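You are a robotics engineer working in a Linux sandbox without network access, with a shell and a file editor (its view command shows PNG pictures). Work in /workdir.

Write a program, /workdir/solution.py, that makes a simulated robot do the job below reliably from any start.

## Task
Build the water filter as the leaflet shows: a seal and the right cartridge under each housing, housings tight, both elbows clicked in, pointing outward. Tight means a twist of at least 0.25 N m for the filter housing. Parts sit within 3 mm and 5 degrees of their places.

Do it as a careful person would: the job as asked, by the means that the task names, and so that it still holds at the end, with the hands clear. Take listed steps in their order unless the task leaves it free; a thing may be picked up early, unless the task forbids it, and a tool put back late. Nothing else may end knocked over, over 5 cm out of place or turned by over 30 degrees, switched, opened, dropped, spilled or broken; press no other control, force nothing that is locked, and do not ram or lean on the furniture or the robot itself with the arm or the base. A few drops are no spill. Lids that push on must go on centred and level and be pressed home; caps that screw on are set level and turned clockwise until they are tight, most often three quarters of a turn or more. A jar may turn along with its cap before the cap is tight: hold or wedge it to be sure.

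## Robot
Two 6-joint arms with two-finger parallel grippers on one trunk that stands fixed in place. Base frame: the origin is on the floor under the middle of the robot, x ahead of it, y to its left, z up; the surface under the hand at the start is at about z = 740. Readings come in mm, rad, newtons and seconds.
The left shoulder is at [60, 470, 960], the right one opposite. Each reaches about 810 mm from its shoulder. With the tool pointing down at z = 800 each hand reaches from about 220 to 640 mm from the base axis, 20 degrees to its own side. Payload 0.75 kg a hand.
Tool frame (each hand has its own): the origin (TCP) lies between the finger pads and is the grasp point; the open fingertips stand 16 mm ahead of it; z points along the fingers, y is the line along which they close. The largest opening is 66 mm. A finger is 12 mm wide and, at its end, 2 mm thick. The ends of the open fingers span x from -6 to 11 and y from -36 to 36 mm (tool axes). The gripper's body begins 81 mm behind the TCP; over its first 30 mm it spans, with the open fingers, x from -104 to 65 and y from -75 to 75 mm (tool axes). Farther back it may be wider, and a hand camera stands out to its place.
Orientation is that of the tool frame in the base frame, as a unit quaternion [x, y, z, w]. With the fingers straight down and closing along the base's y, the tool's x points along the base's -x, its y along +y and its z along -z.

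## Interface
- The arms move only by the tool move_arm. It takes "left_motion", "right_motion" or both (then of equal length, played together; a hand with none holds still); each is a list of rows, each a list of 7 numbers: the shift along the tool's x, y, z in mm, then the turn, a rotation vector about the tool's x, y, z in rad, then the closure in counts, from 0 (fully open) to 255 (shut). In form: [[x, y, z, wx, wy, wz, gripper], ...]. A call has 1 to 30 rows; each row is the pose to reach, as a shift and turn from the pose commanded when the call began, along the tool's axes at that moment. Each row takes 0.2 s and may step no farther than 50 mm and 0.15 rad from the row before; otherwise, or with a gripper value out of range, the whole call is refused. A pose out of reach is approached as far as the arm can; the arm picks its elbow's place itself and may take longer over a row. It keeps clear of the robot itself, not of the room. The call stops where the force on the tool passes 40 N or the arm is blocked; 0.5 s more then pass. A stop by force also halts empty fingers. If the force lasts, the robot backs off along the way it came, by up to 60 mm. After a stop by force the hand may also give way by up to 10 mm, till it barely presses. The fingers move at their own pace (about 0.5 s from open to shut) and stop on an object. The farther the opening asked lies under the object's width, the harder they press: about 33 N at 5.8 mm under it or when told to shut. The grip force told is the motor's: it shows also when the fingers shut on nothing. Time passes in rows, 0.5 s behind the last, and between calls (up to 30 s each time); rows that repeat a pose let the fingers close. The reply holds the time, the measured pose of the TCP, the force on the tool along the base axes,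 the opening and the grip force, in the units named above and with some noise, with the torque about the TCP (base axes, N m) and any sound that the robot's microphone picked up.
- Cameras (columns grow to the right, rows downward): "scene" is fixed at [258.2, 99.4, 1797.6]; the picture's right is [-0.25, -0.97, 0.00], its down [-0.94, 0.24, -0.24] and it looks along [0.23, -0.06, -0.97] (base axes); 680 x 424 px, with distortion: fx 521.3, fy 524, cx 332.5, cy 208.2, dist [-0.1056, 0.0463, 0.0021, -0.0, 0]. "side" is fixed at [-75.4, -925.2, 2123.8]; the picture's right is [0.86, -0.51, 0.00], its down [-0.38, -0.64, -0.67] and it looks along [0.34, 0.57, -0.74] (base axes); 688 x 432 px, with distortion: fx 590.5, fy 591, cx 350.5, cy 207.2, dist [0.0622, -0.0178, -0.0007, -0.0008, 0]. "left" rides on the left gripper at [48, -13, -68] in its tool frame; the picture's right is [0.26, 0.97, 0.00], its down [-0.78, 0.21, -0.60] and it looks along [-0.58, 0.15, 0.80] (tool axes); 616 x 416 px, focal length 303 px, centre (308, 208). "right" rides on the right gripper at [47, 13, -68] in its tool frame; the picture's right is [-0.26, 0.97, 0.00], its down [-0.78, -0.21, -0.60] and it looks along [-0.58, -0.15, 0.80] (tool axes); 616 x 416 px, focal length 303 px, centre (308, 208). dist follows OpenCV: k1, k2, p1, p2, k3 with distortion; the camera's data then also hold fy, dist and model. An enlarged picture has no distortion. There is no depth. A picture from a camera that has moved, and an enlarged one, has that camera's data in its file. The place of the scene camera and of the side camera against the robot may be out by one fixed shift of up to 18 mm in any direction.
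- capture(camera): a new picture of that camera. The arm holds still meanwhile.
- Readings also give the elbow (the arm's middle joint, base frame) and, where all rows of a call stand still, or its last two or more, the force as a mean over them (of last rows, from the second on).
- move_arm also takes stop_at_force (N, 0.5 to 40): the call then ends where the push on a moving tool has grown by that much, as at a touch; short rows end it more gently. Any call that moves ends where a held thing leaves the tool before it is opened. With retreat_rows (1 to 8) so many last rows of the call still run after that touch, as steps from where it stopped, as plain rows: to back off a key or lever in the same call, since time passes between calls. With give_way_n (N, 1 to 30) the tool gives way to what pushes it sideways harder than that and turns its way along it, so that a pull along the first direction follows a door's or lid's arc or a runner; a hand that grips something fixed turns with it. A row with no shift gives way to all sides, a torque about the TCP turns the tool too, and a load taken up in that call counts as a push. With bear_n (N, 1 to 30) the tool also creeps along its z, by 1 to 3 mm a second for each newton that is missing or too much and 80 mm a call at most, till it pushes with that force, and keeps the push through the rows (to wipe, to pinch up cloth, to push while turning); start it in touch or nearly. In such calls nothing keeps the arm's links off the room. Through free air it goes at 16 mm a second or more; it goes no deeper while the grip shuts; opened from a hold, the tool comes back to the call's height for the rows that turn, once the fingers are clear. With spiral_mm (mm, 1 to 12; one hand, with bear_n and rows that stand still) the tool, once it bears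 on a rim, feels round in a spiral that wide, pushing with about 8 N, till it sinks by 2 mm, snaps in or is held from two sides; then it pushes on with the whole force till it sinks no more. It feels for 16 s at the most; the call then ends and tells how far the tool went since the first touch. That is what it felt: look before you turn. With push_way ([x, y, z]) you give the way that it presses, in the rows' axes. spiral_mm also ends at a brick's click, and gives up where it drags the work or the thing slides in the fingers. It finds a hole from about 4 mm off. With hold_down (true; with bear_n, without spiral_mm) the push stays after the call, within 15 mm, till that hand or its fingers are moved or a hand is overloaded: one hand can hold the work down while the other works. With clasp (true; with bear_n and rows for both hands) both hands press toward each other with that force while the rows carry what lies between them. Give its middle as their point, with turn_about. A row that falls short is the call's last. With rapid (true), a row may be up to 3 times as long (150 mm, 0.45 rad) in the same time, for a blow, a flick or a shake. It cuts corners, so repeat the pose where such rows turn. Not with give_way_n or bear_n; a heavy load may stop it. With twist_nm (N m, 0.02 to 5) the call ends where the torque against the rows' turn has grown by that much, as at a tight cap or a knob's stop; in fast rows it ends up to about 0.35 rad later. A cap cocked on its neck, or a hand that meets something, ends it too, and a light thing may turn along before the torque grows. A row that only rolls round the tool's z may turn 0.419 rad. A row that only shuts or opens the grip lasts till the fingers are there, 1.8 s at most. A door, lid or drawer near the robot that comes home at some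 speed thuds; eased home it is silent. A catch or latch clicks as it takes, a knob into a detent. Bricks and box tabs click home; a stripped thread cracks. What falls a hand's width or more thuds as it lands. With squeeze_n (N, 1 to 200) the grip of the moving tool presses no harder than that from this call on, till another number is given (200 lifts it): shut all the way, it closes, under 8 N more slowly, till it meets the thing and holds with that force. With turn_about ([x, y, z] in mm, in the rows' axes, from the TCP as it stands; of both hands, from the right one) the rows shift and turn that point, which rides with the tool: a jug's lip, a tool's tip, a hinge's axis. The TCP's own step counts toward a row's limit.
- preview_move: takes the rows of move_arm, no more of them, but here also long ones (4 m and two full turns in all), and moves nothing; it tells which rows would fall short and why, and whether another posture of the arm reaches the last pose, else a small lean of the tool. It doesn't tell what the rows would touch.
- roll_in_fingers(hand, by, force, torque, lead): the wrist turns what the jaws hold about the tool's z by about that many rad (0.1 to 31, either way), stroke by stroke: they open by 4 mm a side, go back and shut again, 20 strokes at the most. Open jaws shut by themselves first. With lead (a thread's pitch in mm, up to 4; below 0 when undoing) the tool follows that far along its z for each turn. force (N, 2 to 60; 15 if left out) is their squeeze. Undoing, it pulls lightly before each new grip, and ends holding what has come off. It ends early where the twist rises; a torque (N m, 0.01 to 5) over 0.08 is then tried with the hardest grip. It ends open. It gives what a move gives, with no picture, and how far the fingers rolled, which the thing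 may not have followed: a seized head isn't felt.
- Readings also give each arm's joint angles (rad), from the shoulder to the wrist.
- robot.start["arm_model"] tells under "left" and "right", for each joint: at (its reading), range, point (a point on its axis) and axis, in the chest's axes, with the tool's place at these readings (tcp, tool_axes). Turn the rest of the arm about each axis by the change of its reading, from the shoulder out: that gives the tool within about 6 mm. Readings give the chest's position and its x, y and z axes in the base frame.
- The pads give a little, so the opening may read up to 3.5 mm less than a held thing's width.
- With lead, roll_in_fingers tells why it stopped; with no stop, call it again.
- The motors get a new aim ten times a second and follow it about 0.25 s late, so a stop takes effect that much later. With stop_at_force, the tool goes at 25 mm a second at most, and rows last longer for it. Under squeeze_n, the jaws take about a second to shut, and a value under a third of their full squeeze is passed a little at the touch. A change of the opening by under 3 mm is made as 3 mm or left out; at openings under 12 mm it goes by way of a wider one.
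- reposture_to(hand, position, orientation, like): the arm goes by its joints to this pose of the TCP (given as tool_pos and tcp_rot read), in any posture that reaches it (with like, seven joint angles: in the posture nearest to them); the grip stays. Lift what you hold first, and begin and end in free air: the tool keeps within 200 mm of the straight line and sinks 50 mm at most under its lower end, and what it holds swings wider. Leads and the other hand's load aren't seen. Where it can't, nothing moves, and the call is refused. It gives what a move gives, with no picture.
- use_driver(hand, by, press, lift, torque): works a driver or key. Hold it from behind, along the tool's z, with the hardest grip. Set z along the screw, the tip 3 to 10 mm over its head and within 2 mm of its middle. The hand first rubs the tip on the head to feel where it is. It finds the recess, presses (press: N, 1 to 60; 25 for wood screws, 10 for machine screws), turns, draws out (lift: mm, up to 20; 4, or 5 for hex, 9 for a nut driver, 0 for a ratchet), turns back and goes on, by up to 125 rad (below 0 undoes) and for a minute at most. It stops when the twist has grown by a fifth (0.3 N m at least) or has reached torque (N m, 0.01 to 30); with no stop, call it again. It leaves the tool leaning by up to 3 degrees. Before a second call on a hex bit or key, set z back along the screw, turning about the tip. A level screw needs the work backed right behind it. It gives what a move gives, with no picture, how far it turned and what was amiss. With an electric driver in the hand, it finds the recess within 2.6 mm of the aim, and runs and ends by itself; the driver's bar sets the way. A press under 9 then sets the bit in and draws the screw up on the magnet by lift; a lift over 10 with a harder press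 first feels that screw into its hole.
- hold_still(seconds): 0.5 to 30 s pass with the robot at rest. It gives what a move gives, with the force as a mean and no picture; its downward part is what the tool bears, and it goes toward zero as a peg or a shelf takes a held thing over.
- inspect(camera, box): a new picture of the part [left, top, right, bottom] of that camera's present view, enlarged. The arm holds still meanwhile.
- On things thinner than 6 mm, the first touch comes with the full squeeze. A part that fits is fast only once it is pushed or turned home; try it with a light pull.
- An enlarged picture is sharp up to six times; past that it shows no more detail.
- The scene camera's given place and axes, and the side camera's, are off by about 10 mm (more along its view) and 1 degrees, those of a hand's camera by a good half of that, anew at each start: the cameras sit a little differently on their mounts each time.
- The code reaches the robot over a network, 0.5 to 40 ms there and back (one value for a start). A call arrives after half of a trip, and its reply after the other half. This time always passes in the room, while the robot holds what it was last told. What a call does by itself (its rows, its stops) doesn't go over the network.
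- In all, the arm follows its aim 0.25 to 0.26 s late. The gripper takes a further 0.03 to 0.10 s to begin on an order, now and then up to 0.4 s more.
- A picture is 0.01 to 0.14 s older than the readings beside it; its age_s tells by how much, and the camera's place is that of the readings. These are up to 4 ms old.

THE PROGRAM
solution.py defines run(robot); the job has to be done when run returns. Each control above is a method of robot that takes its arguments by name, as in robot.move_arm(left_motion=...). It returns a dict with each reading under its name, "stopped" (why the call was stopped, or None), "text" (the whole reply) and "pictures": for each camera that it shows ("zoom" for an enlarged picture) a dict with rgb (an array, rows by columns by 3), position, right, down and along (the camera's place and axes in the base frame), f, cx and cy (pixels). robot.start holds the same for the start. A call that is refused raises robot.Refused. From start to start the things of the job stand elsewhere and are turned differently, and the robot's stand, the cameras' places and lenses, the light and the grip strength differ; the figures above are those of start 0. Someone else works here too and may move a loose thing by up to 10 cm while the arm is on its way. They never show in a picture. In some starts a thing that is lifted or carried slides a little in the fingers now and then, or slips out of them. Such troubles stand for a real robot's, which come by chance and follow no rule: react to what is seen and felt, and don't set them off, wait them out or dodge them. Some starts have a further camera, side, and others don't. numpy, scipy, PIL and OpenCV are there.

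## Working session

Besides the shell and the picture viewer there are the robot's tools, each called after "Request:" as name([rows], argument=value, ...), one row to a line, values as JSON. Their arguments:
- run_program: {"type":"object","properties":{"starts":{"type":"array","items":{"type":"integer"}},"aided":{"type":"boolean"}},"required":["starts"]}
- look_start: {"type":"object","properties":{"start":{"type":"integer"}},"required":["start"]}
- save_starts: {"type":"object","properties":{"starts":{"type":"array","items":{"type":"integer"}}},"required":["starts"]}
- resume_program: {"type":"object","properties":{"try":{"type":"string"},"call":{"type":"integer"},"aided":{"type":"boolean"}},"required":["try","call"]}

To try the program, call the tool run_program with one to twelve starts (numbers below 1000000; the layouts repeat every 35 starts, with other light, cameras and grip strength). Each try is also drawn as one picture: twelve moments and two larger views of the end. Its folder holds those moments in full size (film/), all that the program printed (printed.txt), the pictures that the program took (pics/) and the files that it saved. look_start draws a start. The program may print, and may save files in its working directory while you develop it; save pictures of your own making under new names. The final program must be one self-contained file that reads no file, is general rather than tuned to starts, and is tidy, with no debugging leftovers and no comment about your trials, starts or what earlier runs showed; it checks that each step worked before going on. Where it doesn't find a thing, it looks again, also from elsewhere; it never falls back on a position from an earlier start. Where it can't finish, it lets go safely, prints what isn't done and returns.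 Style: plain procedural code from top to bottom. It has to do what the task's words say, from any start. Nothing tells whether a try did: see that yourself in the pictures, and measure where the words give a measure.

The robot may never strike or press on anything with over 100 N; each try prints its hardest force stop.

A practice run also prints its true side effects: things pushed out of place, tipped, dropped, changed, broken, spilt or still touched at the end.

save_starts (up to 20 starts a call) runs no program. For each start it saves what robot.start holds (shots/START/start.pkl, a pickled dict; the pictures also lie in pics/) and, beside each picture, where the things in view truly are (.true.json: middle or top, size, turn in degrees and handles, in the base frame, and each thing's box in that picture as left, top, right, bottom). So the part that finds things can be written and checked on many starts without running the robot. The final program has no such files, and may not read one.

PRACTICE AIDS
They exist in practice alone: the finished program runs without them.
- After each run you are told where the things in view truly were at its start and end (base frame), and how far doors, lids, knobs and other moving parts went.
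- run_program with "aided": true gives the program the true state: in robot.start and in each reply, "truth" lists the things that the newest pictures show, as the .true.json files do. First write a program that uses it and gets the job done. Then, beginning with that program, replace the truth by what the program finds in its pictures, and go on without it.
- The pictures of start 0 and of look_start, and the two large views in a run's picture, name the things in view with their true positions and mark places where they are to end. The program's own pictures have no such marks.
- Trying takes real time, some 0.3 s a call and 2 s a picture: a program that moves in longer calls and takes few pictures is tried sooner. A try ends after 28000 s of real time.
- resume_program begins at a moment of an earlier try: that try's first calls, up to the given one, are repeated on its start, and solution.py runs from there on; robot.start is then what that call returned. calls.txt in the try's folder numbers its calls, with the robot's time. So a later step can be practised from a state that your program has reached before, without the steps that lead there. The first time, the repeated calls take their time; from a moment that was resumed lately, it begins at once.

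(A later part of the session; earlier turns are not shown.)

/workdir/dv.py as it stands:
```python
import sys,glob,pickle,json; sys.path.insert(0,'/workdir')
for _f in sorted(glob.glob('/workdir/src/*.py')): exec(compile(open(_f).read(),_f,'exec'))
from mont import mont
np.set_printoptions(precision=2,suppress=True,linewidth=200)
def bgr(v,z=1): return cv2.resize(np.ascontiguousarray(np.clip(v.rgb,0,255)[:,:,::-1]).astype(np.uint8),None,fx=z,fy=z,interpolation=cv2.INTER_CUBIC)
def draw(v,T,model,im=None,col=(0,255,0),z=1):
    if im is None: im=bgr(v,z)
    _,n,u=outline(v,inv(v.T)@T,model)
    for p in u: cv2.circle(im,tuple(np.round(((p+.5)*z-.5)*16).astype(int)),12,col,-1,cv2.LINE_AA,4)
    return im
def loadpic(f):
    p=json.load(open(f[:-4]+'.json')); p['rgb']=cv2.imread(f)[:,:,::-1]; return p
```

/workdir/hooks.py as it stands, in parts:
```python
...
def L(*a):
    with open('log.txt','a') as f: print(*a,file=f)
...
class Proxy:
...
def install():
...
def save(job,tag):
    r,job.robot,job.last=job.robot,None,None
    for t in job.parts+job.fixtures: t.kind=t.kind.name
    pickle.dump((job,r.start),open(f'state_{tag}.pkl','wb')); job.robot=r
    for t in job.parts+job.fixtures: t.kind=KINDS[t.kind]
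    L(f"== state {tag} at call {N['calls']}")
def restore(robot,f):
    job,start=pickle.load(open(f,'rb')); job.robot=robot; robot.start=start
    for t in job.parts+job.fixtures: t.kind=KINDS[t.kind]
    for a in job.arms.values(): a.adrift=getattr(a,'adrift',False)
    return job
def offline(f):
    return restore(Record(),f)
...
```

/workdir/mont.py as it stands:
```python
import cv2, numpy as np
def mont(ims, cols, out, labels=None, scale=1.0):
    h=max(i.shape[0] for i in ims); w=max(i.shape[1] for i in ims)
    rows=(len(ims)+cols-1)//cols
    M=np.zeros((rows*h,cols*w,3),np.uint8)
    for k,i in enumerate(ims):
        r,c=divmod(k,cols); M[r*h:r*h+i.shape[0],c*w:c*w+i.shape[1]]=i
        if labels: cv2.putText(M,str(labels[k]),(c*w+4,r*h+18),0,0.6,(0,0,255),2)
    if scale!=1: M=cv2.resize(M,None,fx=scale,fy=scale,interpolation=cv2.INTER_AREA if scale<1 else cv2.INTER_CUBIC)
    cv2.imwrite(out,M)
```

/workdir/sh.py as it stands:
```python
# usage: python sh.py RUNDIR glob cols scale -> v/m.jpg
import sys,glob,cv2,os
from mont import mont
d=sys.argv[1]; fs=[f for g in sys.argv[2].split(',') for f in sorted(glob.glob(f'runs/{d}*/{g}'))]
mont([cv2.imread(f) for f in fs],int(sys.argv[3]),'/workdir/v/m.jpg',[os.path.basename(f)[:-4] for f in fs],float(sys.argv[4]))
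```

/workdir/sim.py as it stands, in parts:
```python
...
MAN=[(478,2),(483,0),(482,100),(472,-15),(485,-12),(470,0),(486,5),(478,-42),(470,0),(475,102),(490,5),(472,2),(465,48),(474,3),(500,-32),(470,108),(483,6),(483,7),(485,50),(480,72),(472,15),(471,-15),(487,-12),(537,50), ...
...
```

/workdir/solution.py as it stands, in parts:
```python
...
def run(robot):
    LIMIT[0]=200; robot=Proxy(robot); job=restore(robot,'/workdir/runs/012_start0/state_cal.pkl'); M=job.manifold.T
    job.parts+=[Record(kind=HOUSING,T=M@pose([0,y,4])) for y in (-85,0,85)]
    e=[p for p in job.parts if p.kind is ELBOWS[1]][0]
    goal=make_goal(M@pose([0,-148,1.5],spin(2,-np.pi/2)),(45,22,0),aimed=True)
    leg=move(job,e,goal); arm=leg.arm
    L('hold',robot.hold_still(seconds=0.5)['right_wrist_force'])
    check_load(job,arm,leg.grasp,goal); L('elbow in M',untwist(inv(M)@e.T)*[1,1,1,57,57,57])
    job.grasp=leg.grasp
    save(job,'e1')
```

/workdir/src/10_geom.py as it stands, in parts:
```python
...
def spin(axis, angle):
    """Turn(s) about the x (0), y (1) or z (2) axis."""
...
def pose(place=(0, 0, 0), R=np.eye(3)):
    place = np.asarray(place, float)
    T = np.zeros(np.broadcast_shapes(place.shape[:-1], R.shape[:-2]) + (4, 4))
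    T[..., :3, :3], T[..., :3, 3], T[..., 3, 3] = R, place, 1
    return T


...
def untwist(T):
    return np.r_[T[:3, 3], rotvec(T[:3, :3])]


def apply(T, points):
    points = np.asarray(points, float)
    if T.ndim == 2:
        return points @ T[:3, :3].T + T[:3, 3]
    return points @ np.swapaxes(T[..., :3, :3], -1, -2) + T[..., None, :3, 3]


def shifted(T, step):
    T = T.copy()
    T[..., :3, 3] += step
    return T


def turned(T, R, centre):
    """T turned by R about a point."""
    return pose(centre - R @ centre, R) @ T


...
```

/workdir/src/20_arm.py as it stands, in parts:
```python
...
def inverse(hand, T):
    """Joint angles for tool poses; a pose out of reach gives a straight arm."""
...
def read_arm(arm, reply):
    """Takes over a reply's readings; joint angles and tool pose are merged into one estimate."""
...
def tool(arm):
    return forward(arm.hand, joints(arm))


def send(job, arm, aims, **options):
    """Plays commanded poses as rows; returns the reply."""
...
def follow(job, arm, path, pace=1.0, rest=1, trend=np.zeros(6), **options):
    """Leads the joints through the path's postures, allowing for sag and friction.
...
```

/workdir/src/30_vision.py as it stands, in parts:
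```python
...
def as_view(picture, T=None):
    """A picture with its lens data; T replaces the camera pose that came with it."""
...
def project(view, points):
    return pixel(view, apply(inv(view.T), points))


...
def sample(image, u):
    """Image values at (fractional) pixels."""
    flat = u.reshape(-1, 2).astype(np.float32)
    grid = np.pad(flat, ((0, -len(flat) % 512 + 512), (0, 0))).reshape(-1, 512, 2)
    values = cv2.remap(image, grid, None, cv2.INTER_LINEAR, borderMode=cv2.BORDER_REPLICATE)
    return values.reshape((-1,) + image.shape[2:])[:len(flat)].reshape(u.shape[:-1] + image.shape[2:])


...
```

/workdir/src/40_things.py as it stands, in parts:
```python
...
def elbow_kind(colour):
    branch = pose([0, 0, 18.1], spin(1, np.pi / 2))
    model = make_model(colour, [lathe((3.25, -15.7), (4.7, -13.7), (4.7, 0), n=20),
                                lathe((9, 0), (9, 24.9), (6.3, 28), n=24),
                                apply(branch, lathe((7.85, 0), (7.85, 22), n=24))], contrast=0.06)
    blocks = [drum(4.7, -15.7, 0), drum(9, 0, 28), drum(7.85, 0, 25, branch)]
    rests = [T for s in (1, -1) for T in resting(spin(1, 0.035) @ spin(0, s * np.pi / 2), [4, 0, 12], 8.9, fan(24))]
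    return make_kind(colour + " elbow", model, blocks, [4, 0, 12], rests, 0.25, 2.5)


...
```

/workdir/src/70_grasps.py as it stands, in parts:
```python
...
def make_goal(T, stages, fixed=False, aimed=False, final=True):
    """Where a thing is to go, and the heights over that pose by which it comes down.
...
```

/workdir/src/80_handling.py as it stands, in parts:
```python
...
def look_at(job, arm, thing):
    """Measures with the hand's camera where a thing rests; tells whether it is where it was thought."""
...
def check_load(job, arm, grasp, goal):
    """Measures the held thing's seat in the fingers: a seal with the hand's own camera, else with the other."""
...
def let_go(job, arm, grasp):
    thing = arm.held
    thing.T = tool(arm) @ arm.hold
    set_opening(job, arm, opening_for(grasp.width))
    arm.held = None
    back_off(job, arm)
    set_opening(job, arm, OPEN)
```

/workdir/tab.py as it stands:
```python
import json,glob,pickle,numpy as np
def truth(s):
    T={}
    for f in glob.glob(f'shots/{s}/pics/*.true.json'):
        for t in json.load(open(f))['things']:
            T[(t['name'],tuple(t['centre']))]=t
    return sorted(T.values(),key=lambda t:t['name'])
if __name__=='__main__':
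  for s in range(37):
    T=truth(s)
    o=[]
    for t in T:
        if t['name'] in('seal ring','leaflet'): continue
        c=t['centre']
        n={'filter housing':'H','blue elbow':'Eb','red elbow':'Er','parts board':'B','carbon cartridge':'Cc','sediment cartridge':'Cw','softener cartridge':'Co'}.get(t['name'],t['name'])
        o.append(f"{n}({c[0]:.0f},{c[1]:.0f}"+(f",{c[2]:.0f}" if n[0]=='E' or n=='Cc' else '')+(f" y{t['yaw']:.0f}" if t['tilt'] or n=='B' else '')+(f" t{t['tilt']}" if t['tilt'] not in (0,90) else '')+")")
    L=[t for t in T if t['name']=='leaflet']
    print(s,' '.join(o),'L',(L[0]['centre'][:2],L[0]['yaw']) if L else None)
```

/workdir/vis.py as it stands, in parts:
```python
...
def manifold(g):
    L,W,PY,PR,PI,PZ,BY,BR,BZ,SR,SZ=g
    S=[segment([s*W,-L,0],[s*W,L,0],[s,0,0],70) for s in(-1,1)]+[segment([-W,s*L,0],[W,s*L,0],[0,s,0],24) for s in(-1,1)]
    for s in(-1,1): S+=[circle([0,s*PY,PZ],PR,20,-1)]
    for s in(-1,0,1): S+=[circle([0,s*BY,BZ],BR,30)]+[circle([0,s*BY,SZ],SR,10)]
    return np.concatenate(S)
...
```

```bash
cd /workdir && sed -i 's/spin(1, 0.035)/spin(1, 0.045)/' src/40_things.py && sed -i 's/    leg=move(job,e,goal); arm=leg.arm/    f=dv.check_load\n    def g(*a):\n        r=f(*a); L("   in M",untwist(inv(M)@e.T)*[1,1,1,57,57,57]); VERB[0]=True; job.grasp=a[2]; save(job,f"c{N[chr(99)+chr(97)+chr(108)*2+chr(115)]}"); return r\n    dv.check_load=g\n    leg=move(job,e,goal); arm=leg.arm/' solution.py && cat solution.py
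```

```text
import sys; sys.path.insert(0,'/workdir')
import hooks,dv
hooks.install()
from hooks import *
from dv import *
def move(job,thing,goal):
    for k in range(5):
        leg=plan(job,thing,goal)
        r=pick(job,thing,leg); assert r!='lost'
        if r!='held': continue
        assert set_down(job,leg) is not None
        if leg.goal.final: return leg
        let_go(job,leg.arm,leg.grasp); look_at(job,leg.arm,thing)
def run(robot):
    LIMIT[0]=200; robot=Proxy(robot); job=restore(robot,'/workdir/runs/012_start0/state_cal.pkl'); M=job.manifold.T
    job.parts+=[Record(kind=HOUSING,T=M@pose([0,y,4])) for y in (-85,0,85)]
    e=[p for p in job.parts if p.kind is ELBOWS[1]][0]
    goal=make_goal(M@pose([0,-148,1.5],spin(2,-np.pi/2)),(45,22,0),aimed=True)
    f=dv.check_load
    def g(*a):
        r=f(*a); L("   in M",untwist(inv(M)@e.T)*[1,1,1,57,57,57]); VERB[0]=True; job.grasp=a[2]; save(job,f"c{N[chr(99)+chr(97)+chr(108)*2+chr(115)]}"); return r
    dv.check_load=g
    leg=move(job,e,goal); arm=leg.arm
    L('hold',robot.hold_still(seconds=0.5)['right_wrist_force'])
    check_load(job,arm,leg.grasp,goal); L('elbow in M',untwist(inv(M)@e.T)*[1,1,1,57,57,57])
    job.grasp=leg.grasp
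    save(job,'e1')
```

Request:
resume_program(try="012_start0", call=37, aided=true)

```text
start 0: the program ran to its end; ended at 183 s after 56 calls; force stops 0; side effects: filter outlet is still touched; picture: runs/029_start0/film.png
truly, at the start (base frame, mm): seal ring middle [608.0, -218.0, 760.0], turned -101.0 degrees; sediment cartridge middle [345.0, 411.0, 791.0], turned 98.0 degrees; seal ring middle [590.0, -307.0, 760.0], turned -101.0 degrees; carbon cartridge middle [299.0, 122.0, 791.0], turned 134.0 degrees; seal ring middle [661.0, -274.0, 760.0], turned -101.0 degrees; softener cartridge middle [462.0, 309.0, 791.0], turned 166.0 degrees; filter housing middle [585.0, 73.0, 769.0], turned 110.0 degrees; filter housing middle [566.0, 261.0, 811.0], turned -72.0 degrees; filter housing middle [584.0, 397.0, 769.0], turned -106.0 degrees; red elbow middle [475.0, -287.0, 749.0], turned -68.0 degrees; blue elbow middle [454.0, -206.0, 750.0], turned 124.0 degrees; parts board middle [625.0, -300.0, 750.0], turned -101.0 degrees; leaflet middle [754.0, 63.0, 873.0], turned -88.0 degrees
truly, at the end (base frame, mm): seal ring middle [608.0, -218.0, 760.0], turned -101.0 degrees; sediment cartridge middle [345.0, 411.0, 791.0], turned 98.0 degrees; seal ring middle [590.0, -307.0, 760.0], turned -101.0 degrees; carbon cartridge middle [299.0, 122.0, 791.0], turned 134.0 degrees; seal ring middle [661.0, -274.0, 760.0], turned -101.0 degrees; softener cartridge middle [462.0, 309.0, 791.0], turned 166.0 degrees; filter housing middle [585.0, 73.0, 769.0], turned 110.0 degrees; filter housing middle [566.0, 261.0, 811.0], turned -72.0 degrees; filter housing middle [584.0, 397.0, 769.0], turned -106.0 degrees; red elbow middle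 [475.0, -287.0, 749.0], turned -68.0 degrees; blue elbow middle [476.0, -151.0, 805.0], turned -150.0 degrees; parts board middle [625.0, -300.0, 750.0], turned -101.0 degrees; leaflet middle [754.0, 63.0, 873.0], turned -88.0 degrees
```

```bash
cd /workdir && grep -v "opening" runs/029_start0/log.txt; python sh.py 029 'fit*.jpg' 3 0.8
```

```text
plan c0 t0 blue elbow [ 459.33 -203.77  748.57] lean 90 right tilt 90 w 43.7 roll False cost 15.1 to [ 300.98 -252.39  749.58] final False
  fit1 c2 blue elbow share 1.00 n 139 moved [ 0.62 -0.23  0.94] [ 5.6  1.9 -1.6] lean 88.4 | est [ 452.88 -203.89  749.83] true-est [ 1.12 -2.11  0.17] tilt 90 yaw 124.0
  glide c9 short 1.3 [-0.67  0.17 -1.21 -0.13  0.28  0.11] trim [ 0. -2. -7. -2. -0.  3.]
 pick c11 held
  glide c24 short 1.3 [-0.38 -0.95 -1.27 -0.23  0.07 -0.13] trim [ -4.   6.  -2.  -6. -11.   2.]
 set_down c24 -1.734364608777161
  fit2 c28 blue elbow share 0.95 n 132 moved [-1.34  0.54 -0.11] [-0.4 -0.7  0.1] lean 90.0 | est [ 296.19 -241.55  748.55] true-est [ 0.81 -1.45  0.45] tilt 90 yaw 151.0
plan c28 t143 blue elbow [ 302.56 -238.46  748.79] lean 90 right tilt 50 w 34 roll False cost 6.0 to [ 478.44 -146.85  781.5 ] final True
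  fit3 c30 blue elbow share 0.99 n 139 moved [ 0.46 -0.   -0.18] [-0.4 -0.1  0.3] lean 90.3 | est [ 296.66 -241.59  748.55] true-est [ 0.34 -1.41  0.45] tilt 90 yaw 151.0
  glide c37 short 0.5 [-0.17  0.13 -0.75  0.09 -0.11 -0.03] trim [-3. -3.  2. -2. -3. -2.]
 pick c39 held
  look_out c43 True [-168.41   77.87   78.96]
  close_view zoom 2.9 manifold share 0.79 n 38 [-0.08  0.33 -0.04  0.06  0.02  0.04]
  fit4 c44 blue elbow share 0.97 n 111 moved [-0.17 -0.12 -1.07] [ 1.4  1.3 -0.1] lean 2.0 | est [ 469.58 -151.3   829.5 ] true-est [ 1.42 -0.7  -0.5 ] tilt 1 yaw -150.0
   in M [  -2.09 -148.31   43.27   -1.43    2.36 -149.29]
== state c44 at call 44
      err [ 2.5  -0.45  7.65 -0.32 -0.72 -0.41] [ 1.  1.  1.  1. -1. -1.]
      err [ 2.08 -0.4   2.52 -0.17 -0.55 -0.24] [ 1.  1.  1.  1. -1. -1.]
      err [ 0.75 -0.56 -2.55 -0.13 -0.23 -0.  ] [ 1.  1.  1.  1. -1. -1.]
      err [ 0.36 -0.47 -1.57 -0.06 -0.19  0.07] [ 1.  1.  1.  1. -1. -1.]
  glide c49 short 1.8 [ 0.07 -0.41 -1.85 -0.09  0.03 -0.1 ] trim [-2. -4. -5. -5. -1.  5.]
  close_view zoom 3.6 manifold share 0.69 n 33 [-0.27  0.62 -0.25  0.12  0.08  0.08]
  fit5 c50 blue elbow share 0.88 n 99 moved [-0.16  0.32  0.49] [-0.5 -0.5 -0.1] lean 0.7 | est [ 471.32 -150.12  811.99] true-est [ 1.68 -1.88 -0.99] tilt 1 yaw -150.0
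   in M [  -0.13 -147.33   25.87    0.49   -0.74 -149.33]
== state c50 at call 50
      err [-0.4  -0.95 -0.49  0.3   0.38  0.08] [-1.  1. -1.  1. -1. -1.]
      err [-1.22 -0.89 -2.62  0.07  0.47  0.07] [-1.  1. -1.  1. -1. -1.]
      err [-2.25 -0.41 -6.89 -0.89  0.48  0.52] [-1.  1.  1.  1. -1. -1.]
  glide c54 short 17.7 [ -2.8   -1.05 -17.71  -1.21   0.22   0.52] trim [-2.  3. -2. -6. -0.  0.]
 set_down c54 17.707119023152465
hold [-11.1, -6.1, 15.2]
  close_view zoom 3.8 manifold share 0.70 n 31 [-0.15  0.45 -0.1   0.08  0.04  0.06]
  fit6 c56 blue elbow share 0.80 n 90 moved [ 0.12 -0.21 -0.16] [-0.5  0.1 -0. ] lean 0.7 | est [ 474.56 -149.54  805.35] true-est [ 1.44 -1.46 -0.35] tilt 1 yaw -150.0
elbow in M [   3.1  -146.69   19.26    0.37    0.92 -149.88]
== state e1 at call 56
```

View /workdir/v/m.jpg

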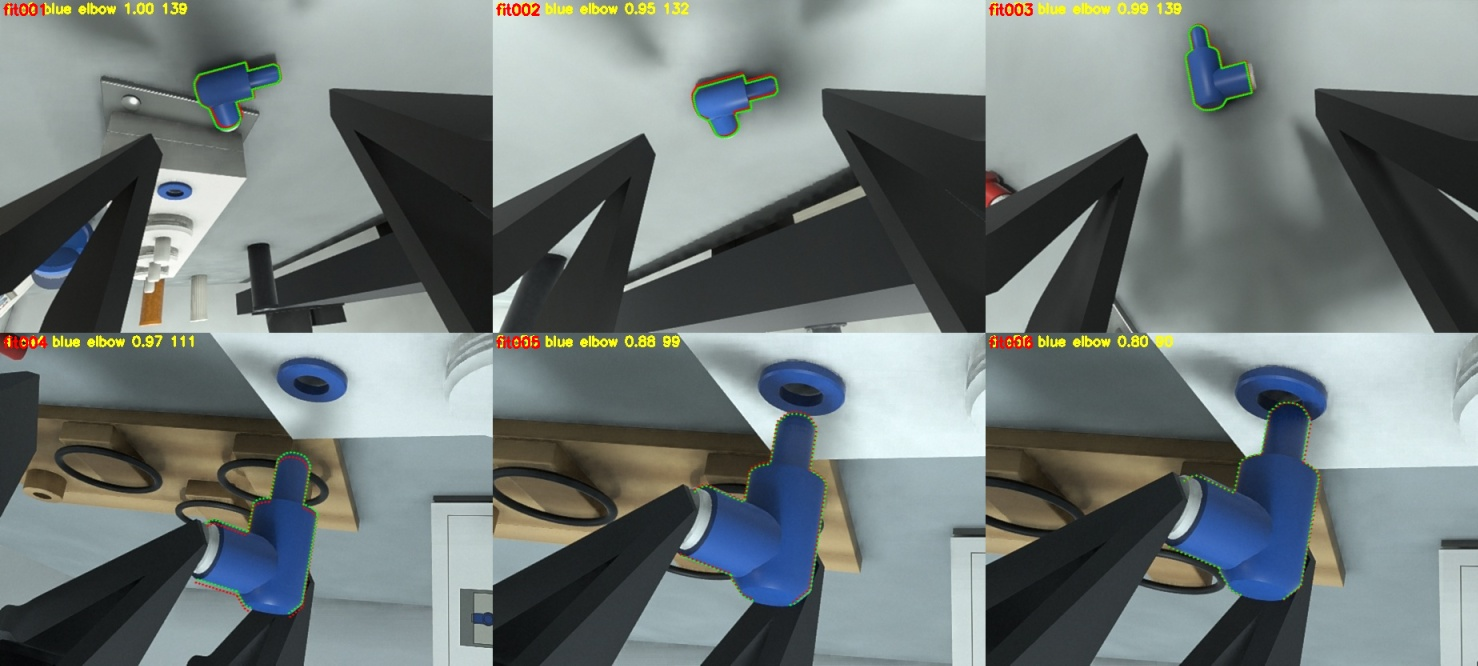

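```bash
cd /workdir && cat > solution.py <<'EOF'
import sys; sys.path.insert(0,'/workdir')
import hooks,dv
hooks.install()
from hooks import *
from dv import *
def run(robot):
    LIMIT[0]=100; robot=Proxy(robot); job=restore(robot,'/workdir/runs/029_start0/state_e1.pkl'); M=job.manifold.T
    arm=job.arms['right']; e=arm.held; goal=make_goal(M@pose([0,-148,1.5],spin(2,-np.pi/2)),(45,22,0),aimed=True)
    def st(tag):
        r=robot.hold_still(seconds=0.5); read_arm(arm,r)
        kin=untwist(inv(M)@tool(arm)@arm.hold)*[1,1,1,57,57,57]
        check_load(job,arm,job.grasp,goal); L(tag,'t',robot.t,'kin',kin,'seen',untwist(inv(M)@e.T)*[1,1,1,57,57,57],'F',r['right_wrist_force'],r['right_wrist_torque'],arm.width)
    def bear(n,rows=10,**k):
        way=(-arm.aim[2,:3]).tolist()
        r=send(job,arm,[arm.aim]*rows,bear_n=n,push_way=way,**k); L(r['text'][-300:] if 0 else '')
    bear(10,spiral_mm=5); st('spiral')
    bear(20,15); st('20')
    bear(30,15); st('30')
    save(job,'e2')
EOF
```

```text
(no output)
```

Request:
resume_program(try="029_start0", call=93, aided=true)

```text
start 0: the program ran to its end; ended at 205 s after 9 calls; force stops 1, the hardest at 40 N; side effects: filter outlet is still touched; picture: runs/030_start0/film.png
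truly, at the start (base frame, mm): seal ring middle [608.0, -218.0, 760.0], turned -101.0 degrees; sediment cartridge middle [345.0, 411.0, 791.0], turned 98.0 degrees; seal ring middle [590.0, -307.0, 760.0], turned -101.0 degrees; carbon cartridge middle [299.0, 122.0, 791.0], turned 134.0 degrees; seal ring middle [661.0, -274.0, 760.0], turned -101.0 degrees; softener cartridge middle [462.0, 309.0, 791.0], turned 166.0 degrees; filter housing middle [585.0, 73.0, 769.0], turned 110.0 degrees; filter housing middle [566.0, 261.0, 811.0], turned -72.0 degrees; filter housing middle [584.0, 397.0, 769.0], turned -106.0 degrees; red elbow middle [475.0, -287.0, 749.0], turned -68.0 degrees; blue elbow middle [454.0, -206.0, 750.0], turned 124.0 degrees; parts board middle [625.0, -300.0, 750.0], turned -101.0 degrees; leaflet middle [754.0, 63.0, 873.0], turned -88.0 degrees
truly, at the end (base frame, mm): seal ring middle [608.0, -218.0, 760.0], turned -101.0 degrees; sediment cartridge middle [345.0, 411.0, 791.0], turned 98.0 degrees; seal ring middle [590.0, -307.0, 760.0], turned -101.0 degrees; carbon cartridge middle [299.0, 122.0, 791.0], turned 134.0 degrees; seal ring middle [661.0, -274.0, 760.0], turned -101.0 degrees; softener cartridge middle [462.0, 309.0, 791.0], turned 166.0 degrees; filter housing middle [585.0, 73.0, 769.0], turned 110.0 degrees; filter housing middle [566.0, 261.0, 811.0], turned -72.0 degrees; filter housing middle [584.0, 397.0, 769.0], turned -106.0 degrees; red elbow middle [475.0, -287.0, 749.0], turned -68.0 degrees; blue elbow middle [473.0, -152.0, 789.0], turned -149.0 degrees; parts board middle [625.0, -300.0, 750.0], turned -101.0 degrees; leaflet middle [754.0, 63.0, 873.0], turned -88.0 degrees
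```

```bash
cd /workdir && grep -v "opening" runs/030_start0/log.txt; python sh.py 030 'fit*.jpg' 3 0.8
```

```text
   # 1 stopped in row 10 (right hand): it sank and bears again, or is held from two sides; the commanded pose is now the measured one ['the right tool went since the first touch: [-1.1, -2.5, -14.6]']

  close_view zoom 3.9 manifold share 0.67 n 33 [-0.45  1.65 -0.31  0.26  0.12  0.25]
  fit1 c3 blue elbow share 0.56 n 66 moved [-0.76  1.4   0.48] [-1.1 -1.  -0.3] lean 2.0 | est [ 471.44 -151.2   791.41] true-est [ 1.56 -0.8  -0.41] tilt 3 yaw -149.0
spiral t 198.0 kin [   0.65 -149.39    5.04    1.58    2.65 -148.95] seen [   0.1  -148.23    5.54    2.51    0.92 -149.23] F [-2.5, 0.3, 1.6] [0.03, 0.04, -0.02] 33.0
   # 4 None ['heard: snap']

  close_view zoom 3.9 manifold share 0.81 n 34 [-0.18  0.77 -0.18  0.11  0.07  0.13]
  fit2 c6 blue elbow share 0.55 n 64 moved [ 0.48 -1.1   0.3 ] [-3.6 -1.5 -0. ] lean 3.3 | est [ 472.8  -151.72  789.27] true-est [ 0.2  -0.28 -0.27] tilt 1 yaw -149.0
20 t 202.7 kin [   0.8  -147.12    3.14    2.88    2.54 -148.95] seen [   1.59 -148.97    3.41    3.58   -2.7  -148.89] F [-14.8, -9.8, 20.9] [-0.11, 0.22, 0.11] 33.3
   # 7 stopped in row 5 (right hand): the force on the tool passed its limit at 40 N (the readings are from after the stop); the commanded pose is now the measured one []

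  close_view zoom 3.9 manifold share 0.84 n 32 [-0.1   0.48 -0.08  0.06  0.03  0.08]
  fit3 c9 blue elbow share 0.55 n 64 moved [-0.18  0.17  0.22] [-0.8 -0.1  0. ] lean 3.5 | est [ 472.33 -151.51  789.59] true-est [ 0.67 -0.49 -0.59] tilt 1 yaw -149.0
30 t 205.4 kin [   1.27 -148.76    3.51    3.65   -1.97 -148.71] seen [   1.11 -148.76    3.72    3.49   -3.06 -148.63] F [-3.7, -1.2, 0.3] [0.01, 0.21, 0.1] 33.3
== state e2 at call 9
```

View /workdir/v/m.jpg

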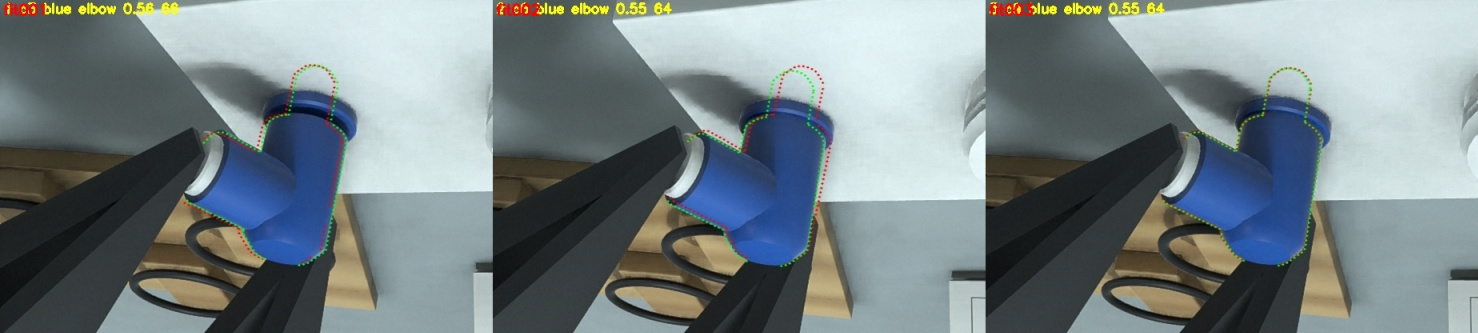

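```bash
cd /workdir
cat > solution.py <<'EOF'
import sys; sys.path.insert(0,'/workdir')
import hooks,dv
hooks.install()
from hooks import *
from dv import *
def run(robot):
    LIMIT[0]=100; robot=Proxy(robot); job=restore(robot,'/workdir/runs/030_start0/state_e2.pkl'); M=job.manifold.T
    arm=job.arms['right']; e=arm.held; goal=make_goal(M@pose([0,-148,1.5],spin(2,-np.pi/2)),(45,22,0),aimed=True)
    def st(tag):
        r=robot.hold_still(seconds=0.5); read_arm(arm,r)
        kin=untwist(inv(M)@tool(arm)@arm.hold)*[1,1,1,57,57,57]
        check_load(job,arm,job.grasp,goal); L(tag,'t',robot.t,'kin',kin,'seen',untwist(inv(M)@e.T)*[1,1,1,57,57,57],'F',r['right_wrist_force'],r['right_wrist_torque'],arm.width)
        return r
    L(list(st('start').keys()))
    T=tool(arm); c=goal.T[:3,3]
    for a,b in ((0,10),(10,30),(30,59)):
        follow(job,arm,[inverse('right',turned(T,spin(2,x),c)) for x in np.radians(np.linspace(a,b,5)[1:])],twist_nm=0.5); st(f'turn{b}')
    T=tool(arm)
    for z in (5,10,15):
        follow(job,arm,[inverse('right',shifted(T,z*UP))]); st(f'pull{z}')
    follow(job,arm,[inverse('right',T)])
    let_go(job,arm,job.grasp); look_at(job,arm,e)
    save(job,'e3')
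EOF
```

```text
(no output)
```

Request:
resume_program(try="030_start0", call=102, aided=true)

```text
start 0: the program ran to its end; ended at 230 s after 25 calls; force stops 1, the hardest at 40 N; side effects: none; picture: runs/031_start0/film.png
truly, at the start (base frame, mm): seal ring middle [608.0, -218.0, 760.0], turned -101.0 degrees; sediment cartridge middle [345.0, 411.0, 791.0], turned 98.0 degrees; seal ring middle [590.0, -307.0, 760.0], turned -101.0 degrees; carbon cartridge middle [299.0, 122.0, 791.0], turned 134.0 degrees; seal ring middle [661.0, -274.0, 760.0], turned -101.0 degrees; softener cartridge middle [462.0, 309.0, 791.0], turned 166.0 degrees; filter housing middle [585.0, 73.0, 769.0], turned 110.0 degrees; filter housing middle [566.0, 261.0, 811.0], turned -72.0 degrees; filter housing middle [584.0, 397.0, 769.0], turned -106.0 degrees; red elbow middle [475.0, -287.0, 749.0], turned -68.0 degrees; blue elbow middle [454.0, -206.0, 750.0], turned 124.0 degrees; parts board middle [625.0, -300.0, 750.0], turned -101.0 degrees; leaflet middle [754.0, 63.0, 873.0], turned -88.0 degrees
truly, at the end (base frame, mm): seal ring middle [608.0, -218.0, 760.0], turned -101.0 degrees; sediment cartridge middle [345.0, 411.0, 791.0], turned 98.0 degrees; seal ring middle [590.0, -307.0, 760.0], turned -101.0 degrees; carbon cartridge middle [299.0, 122.0, 791.0], turned 134.0 degrees; seal ring middle [661.0, -274.0, 760.0], turned -101.0 degrees; softener cartridge middle [462.0, 309.0, 791.0], turned 166.0 degrees; filter housing middle [585.0, 73.0, 769.0], turned 110.0 degrees; filter housing middle [566.0, 261.0, 811.0], turned -72.0 degrees; filter housing middle [584.0, 397.0, 769.0], turned -106.0 degrees; red elbow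 middle [475.0, -287.0, 749.0], turned -68.0 degrees; blue elbow middle [473.0, -152.0, 789.0], turned -149.0 degrees; parts board middle [625.0, -300.0, 750.0], turned -101.0 degrees; leaflet middle [754.0, 63.0, 873.0], turned -88.0 degrees
```

```bash
cd /workdir && grep -v "opening\|close_view" runs/031_start0/log.txt; python sh.py 031 'fit*.jpg' 4 0.6
```

```text
  fit1 c2 blue elbow share 0.56 n 65 moved [-0.12  0.05 -0.  ] [0.1 0.4 0. ] lean 3.1 | est [ 472.18 -151.45  789.6 ] true-est [ 0.82 -0.55 -0.6 ] tilt 1 yaw -149.0
start t 206.4 kin [   1.11 -148.76    3.72    3.49   -3.06 -148.63] seen [   0.92 -148.67    3.69    3.06   -2.77 -148.61] F [-2.8, -1.4, 0.9] [0.03, 0.11, -0.03] 33.3
['stopped', 'text', 'time_s', 'left_tool_pos', 'left_tcp_rot', 'left_wrist_force', 'left_mean force', 'left_wrist_torque', 'left_gripper_width', 'left_grasp_force', 'left_joint angles', 'left_elbow', 'right_tool_pos', 'right_tcp_rot', 'right_wrist_force', 'right_mean force', 'right_wrist_torque', 'right_gripper_width', 'right_grasp_force', 'right_joint angles', 'right_elbow', 'chest position', 'chest axes', 'stops so far', 'truth', 'pictures']
  fit2 c5 blue elbow share 0.36 n 45 moved [-0.78  1.03 -0.45] [-0.5 -1.  -0.3] lean 3.6 | est [ 472.63 -152.44  789.29] true-est [ 0.37  0.44 -0.29] tilt 1 yaw -149.0
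turn10 t 209.9 kin [   1.28 -149.56    3.79    2.46   -2.15 -139.46] seen [   0.92 -148.67    3.69    3.06   -2.77 -148.61] F [-12.1, -5.0, 6.5] [-0.01, 0.11, -0.47] 33.3
   # 6 stopped in row 5 (right hand): the held thing left the tool; the commanded pose is now the measured one ['right hand out of reach, approached as far as the arm can: row 5 (row 5: joint 2 at its end (1 is at the shoulder); short by 3.0 mm and 0.035 rad)']
  fit3 c8 blue elbow share 0.06 n 8 moved [-1.61  1.25 -5.37] [-0.2 -0.1  0. ] lean 4.2 | est [ 479.08 -159.85  786.69] true-est [-6.08  7.85  2.31] tilt 0 yaw -149.0
turn30 t 213.2 kin [   7.06 -155.57    6.19    4.15   -2.65 -122.64] seen [   0.92 -148.67    3.69    3.06   -2.77 -148.61] F [1.3, -0.1, -0.1] [0.07, -0.02, -0.01] 0.0
   # 9 None ['right hand out of reach, approached as far as the arm can: row 1 (row 1: joint 2 at its end (1 is at the shoulder); short by 6.0 mm and 0.052 rad)']
  fit4 c11 blue elbow share 0.10 n 11 moved [ 1.1  -0.52  3.89] [0.7 0.8 0. ] lean 2.6 | est [ 476.43 -163.95  797.  ] true-est [-3.43 11.95 -8.  ] tilt 0 yaw -149.0
turn59 t 215.2 kin [   1.48 -157.82    7.21    3.38   -2.02 -120.64] seen [   0.92 -148.67    3.69    3.06   -2.77 -148.61] F [-17.0, -7.8, 2.4] [0.1, -0.04, -0.14] 0.0
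  fit5 c14 blue elbow share 0.10 n 11 moved [-0.1   0.12  0.66] [0.6 0.3 0. ] lean 3.9 | est [ 524.51 -167.55  793.78] true-est [-51.51  15.55  -4.78] tilt 0 yaw -149.0
pull5 t 218.1 kin [  53.66 -165.29    7.32    4.34   -4.3  -150.74] seen [   0.92 -148.67    3.69    3.06   -2.77 -148.61] F [15.6, 4.7, -5.1] [-0.02, 0.01, 0.16] 0.0
  fit6 c17 blue elbow share 0.10 n 12 moved [-0.41  0.76  0.51] [0.8 0.5 0.1] lean 3.7 | est [ 523.82 -167.17  792.38] true-est [-50.82  15.17  -3.38] tilt 0 yaw -149.0
pull10 t 220.4 kin [  53.28 -165.61    6.06    4.19   -4.4  -150.9 ] seen [   0.92 -148.67    3.69    3.06   -2.77 -148.61] F [-0.6, -0.6, -1.0] [-0.08, -0.05, -0.11] 0.0
  fit7 c20 blue elbow share 0.10 n 12 moved [-0.63  1.26 -0.23] [0.9 0.5 0.1] lean 3.4 | est [ 522.59 -166.71  792.43] true-est [-49.59  14.71  -3.43] tilt 0 yaw -149.0
pull15 t 222.7 kin [  52.26 -165.62    6.83    3.99   -4.26 -150.68] seen [   0.92 -148.67    3.69    3.06   -2.77 -148.61] F [6.1, 2.1, -4.4] [-0.05, -0.13, -0.02] 0.0
  fit8 c25 blue elbow share 0.00 n 0 moved [-0.03 -0.01 -0.  ] [-0.  0.  0.] lean 90.0 | est [ 528.84 -172.58  748.72] true-est [-55.84  20.58  40.28] tilt 0 yaw -149.0
== state e3 at call 25
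```

View /workdir/v/m.jpg

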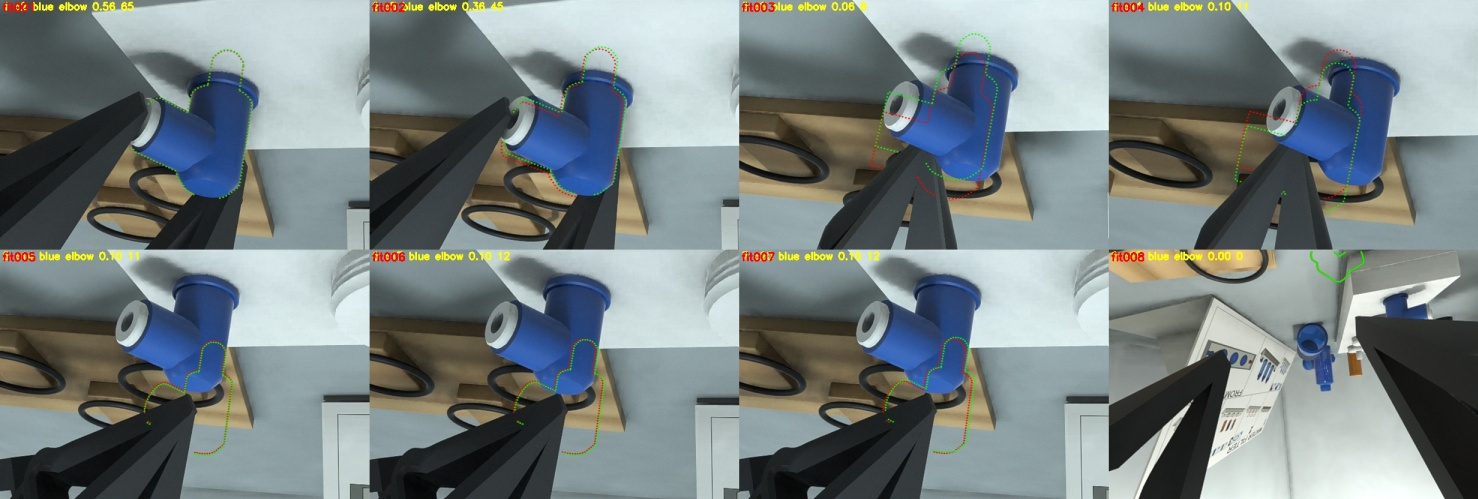

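```bash
cd /workdir
python - <<'EOF'
from hooks import *
job=offline('runs/030_start0/state_e2.pkl'); arm=job.arms['right']; M=job.manifold.T
T=tool(arm); c=apply(M,[0,-148,1.5])
for a in (0,10,20,30,40,59): q=inverse('right',turned(T,spin(2,np.radians(a)),c)); print(a,q,q-arm.offsets)
for j in job.robot.start['arm_model']['right']['joints'] if 'joints' in job.robot.start['arm_model']['right'] else job.robot.start['arm_model']['right']: print(j)
EOF
grep -h "out of reach" runs/0*/log.txt runs/0*/printed.txt | sed 's/.*(row [0-9]*: //; s/;.*//' | sort | uniq -c
```

```text
0 [ 0.34  0.9   1.26  0.94  1.33 -2.21] [ 0.35  0.9   1.26  0.89  1.33 -2.22]
10 [ 0.35  1.    1.06  0.85  1.51 -2.21] [ 0.36  1.    1.06  0.81  1.5  -2.23]
20 [ 0.36  1.12  0.81  0.79  1.7  -2.22] [ 0.38  1.12  0.81  0.75  1.69 -2.23]
30 [ 0.39  1.33  0.38  0.76  1.96 -2.17] [ 0.4   1.33  0.38  0.72  1.95 -2.18]
40 [ 0.42  1.42  0.2   0.73  2.13 -2.21] [ 0.43  1.42  0.19  0.69  2.12 -2.23]
59 [ 0.48  1.42  0.2   0.56  2.29 -2.48] [ 0.5   1.42  0.19  0.52  2.28 -2.49]
at
range
point
axis
slides
tcp
tool_axes
      2 joint 2 at its end (1 is at the shoulder)
      4 the arm is stretched
      3 the arm would meet the other arm
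      4 the arm would meet the robot's body
```

```bash
cd /workdir && cat > t20.py <<'EOF'
from sim import *
ims=[];lab=[]
for s in range(35):
    st=pickle.load(open(f'shots/{s}/start.pkl','rb')); v=as_view(st['pictures']['scene'])
    x,y=MAN[s]; 
    X,Y=np.meshgrid(np.linspace(330,0,120),np.linspace(260,-260,190),indexing='ij')
    P=np.stack([x+190+X*np.sin(.512),y+20+Y,740+X*np.cos(.512)],-1)
    ims.append(np.ascontiguousarray(np.clip(sample(v.rgb,project(v,P)),0,255)[:,:,::-1]).astype(np.uint8)); lab.append(str(s))
mont(ims,6,'v/a.png',lab,1.35)
EOF
python t20.py
```

```text
(no output)
```

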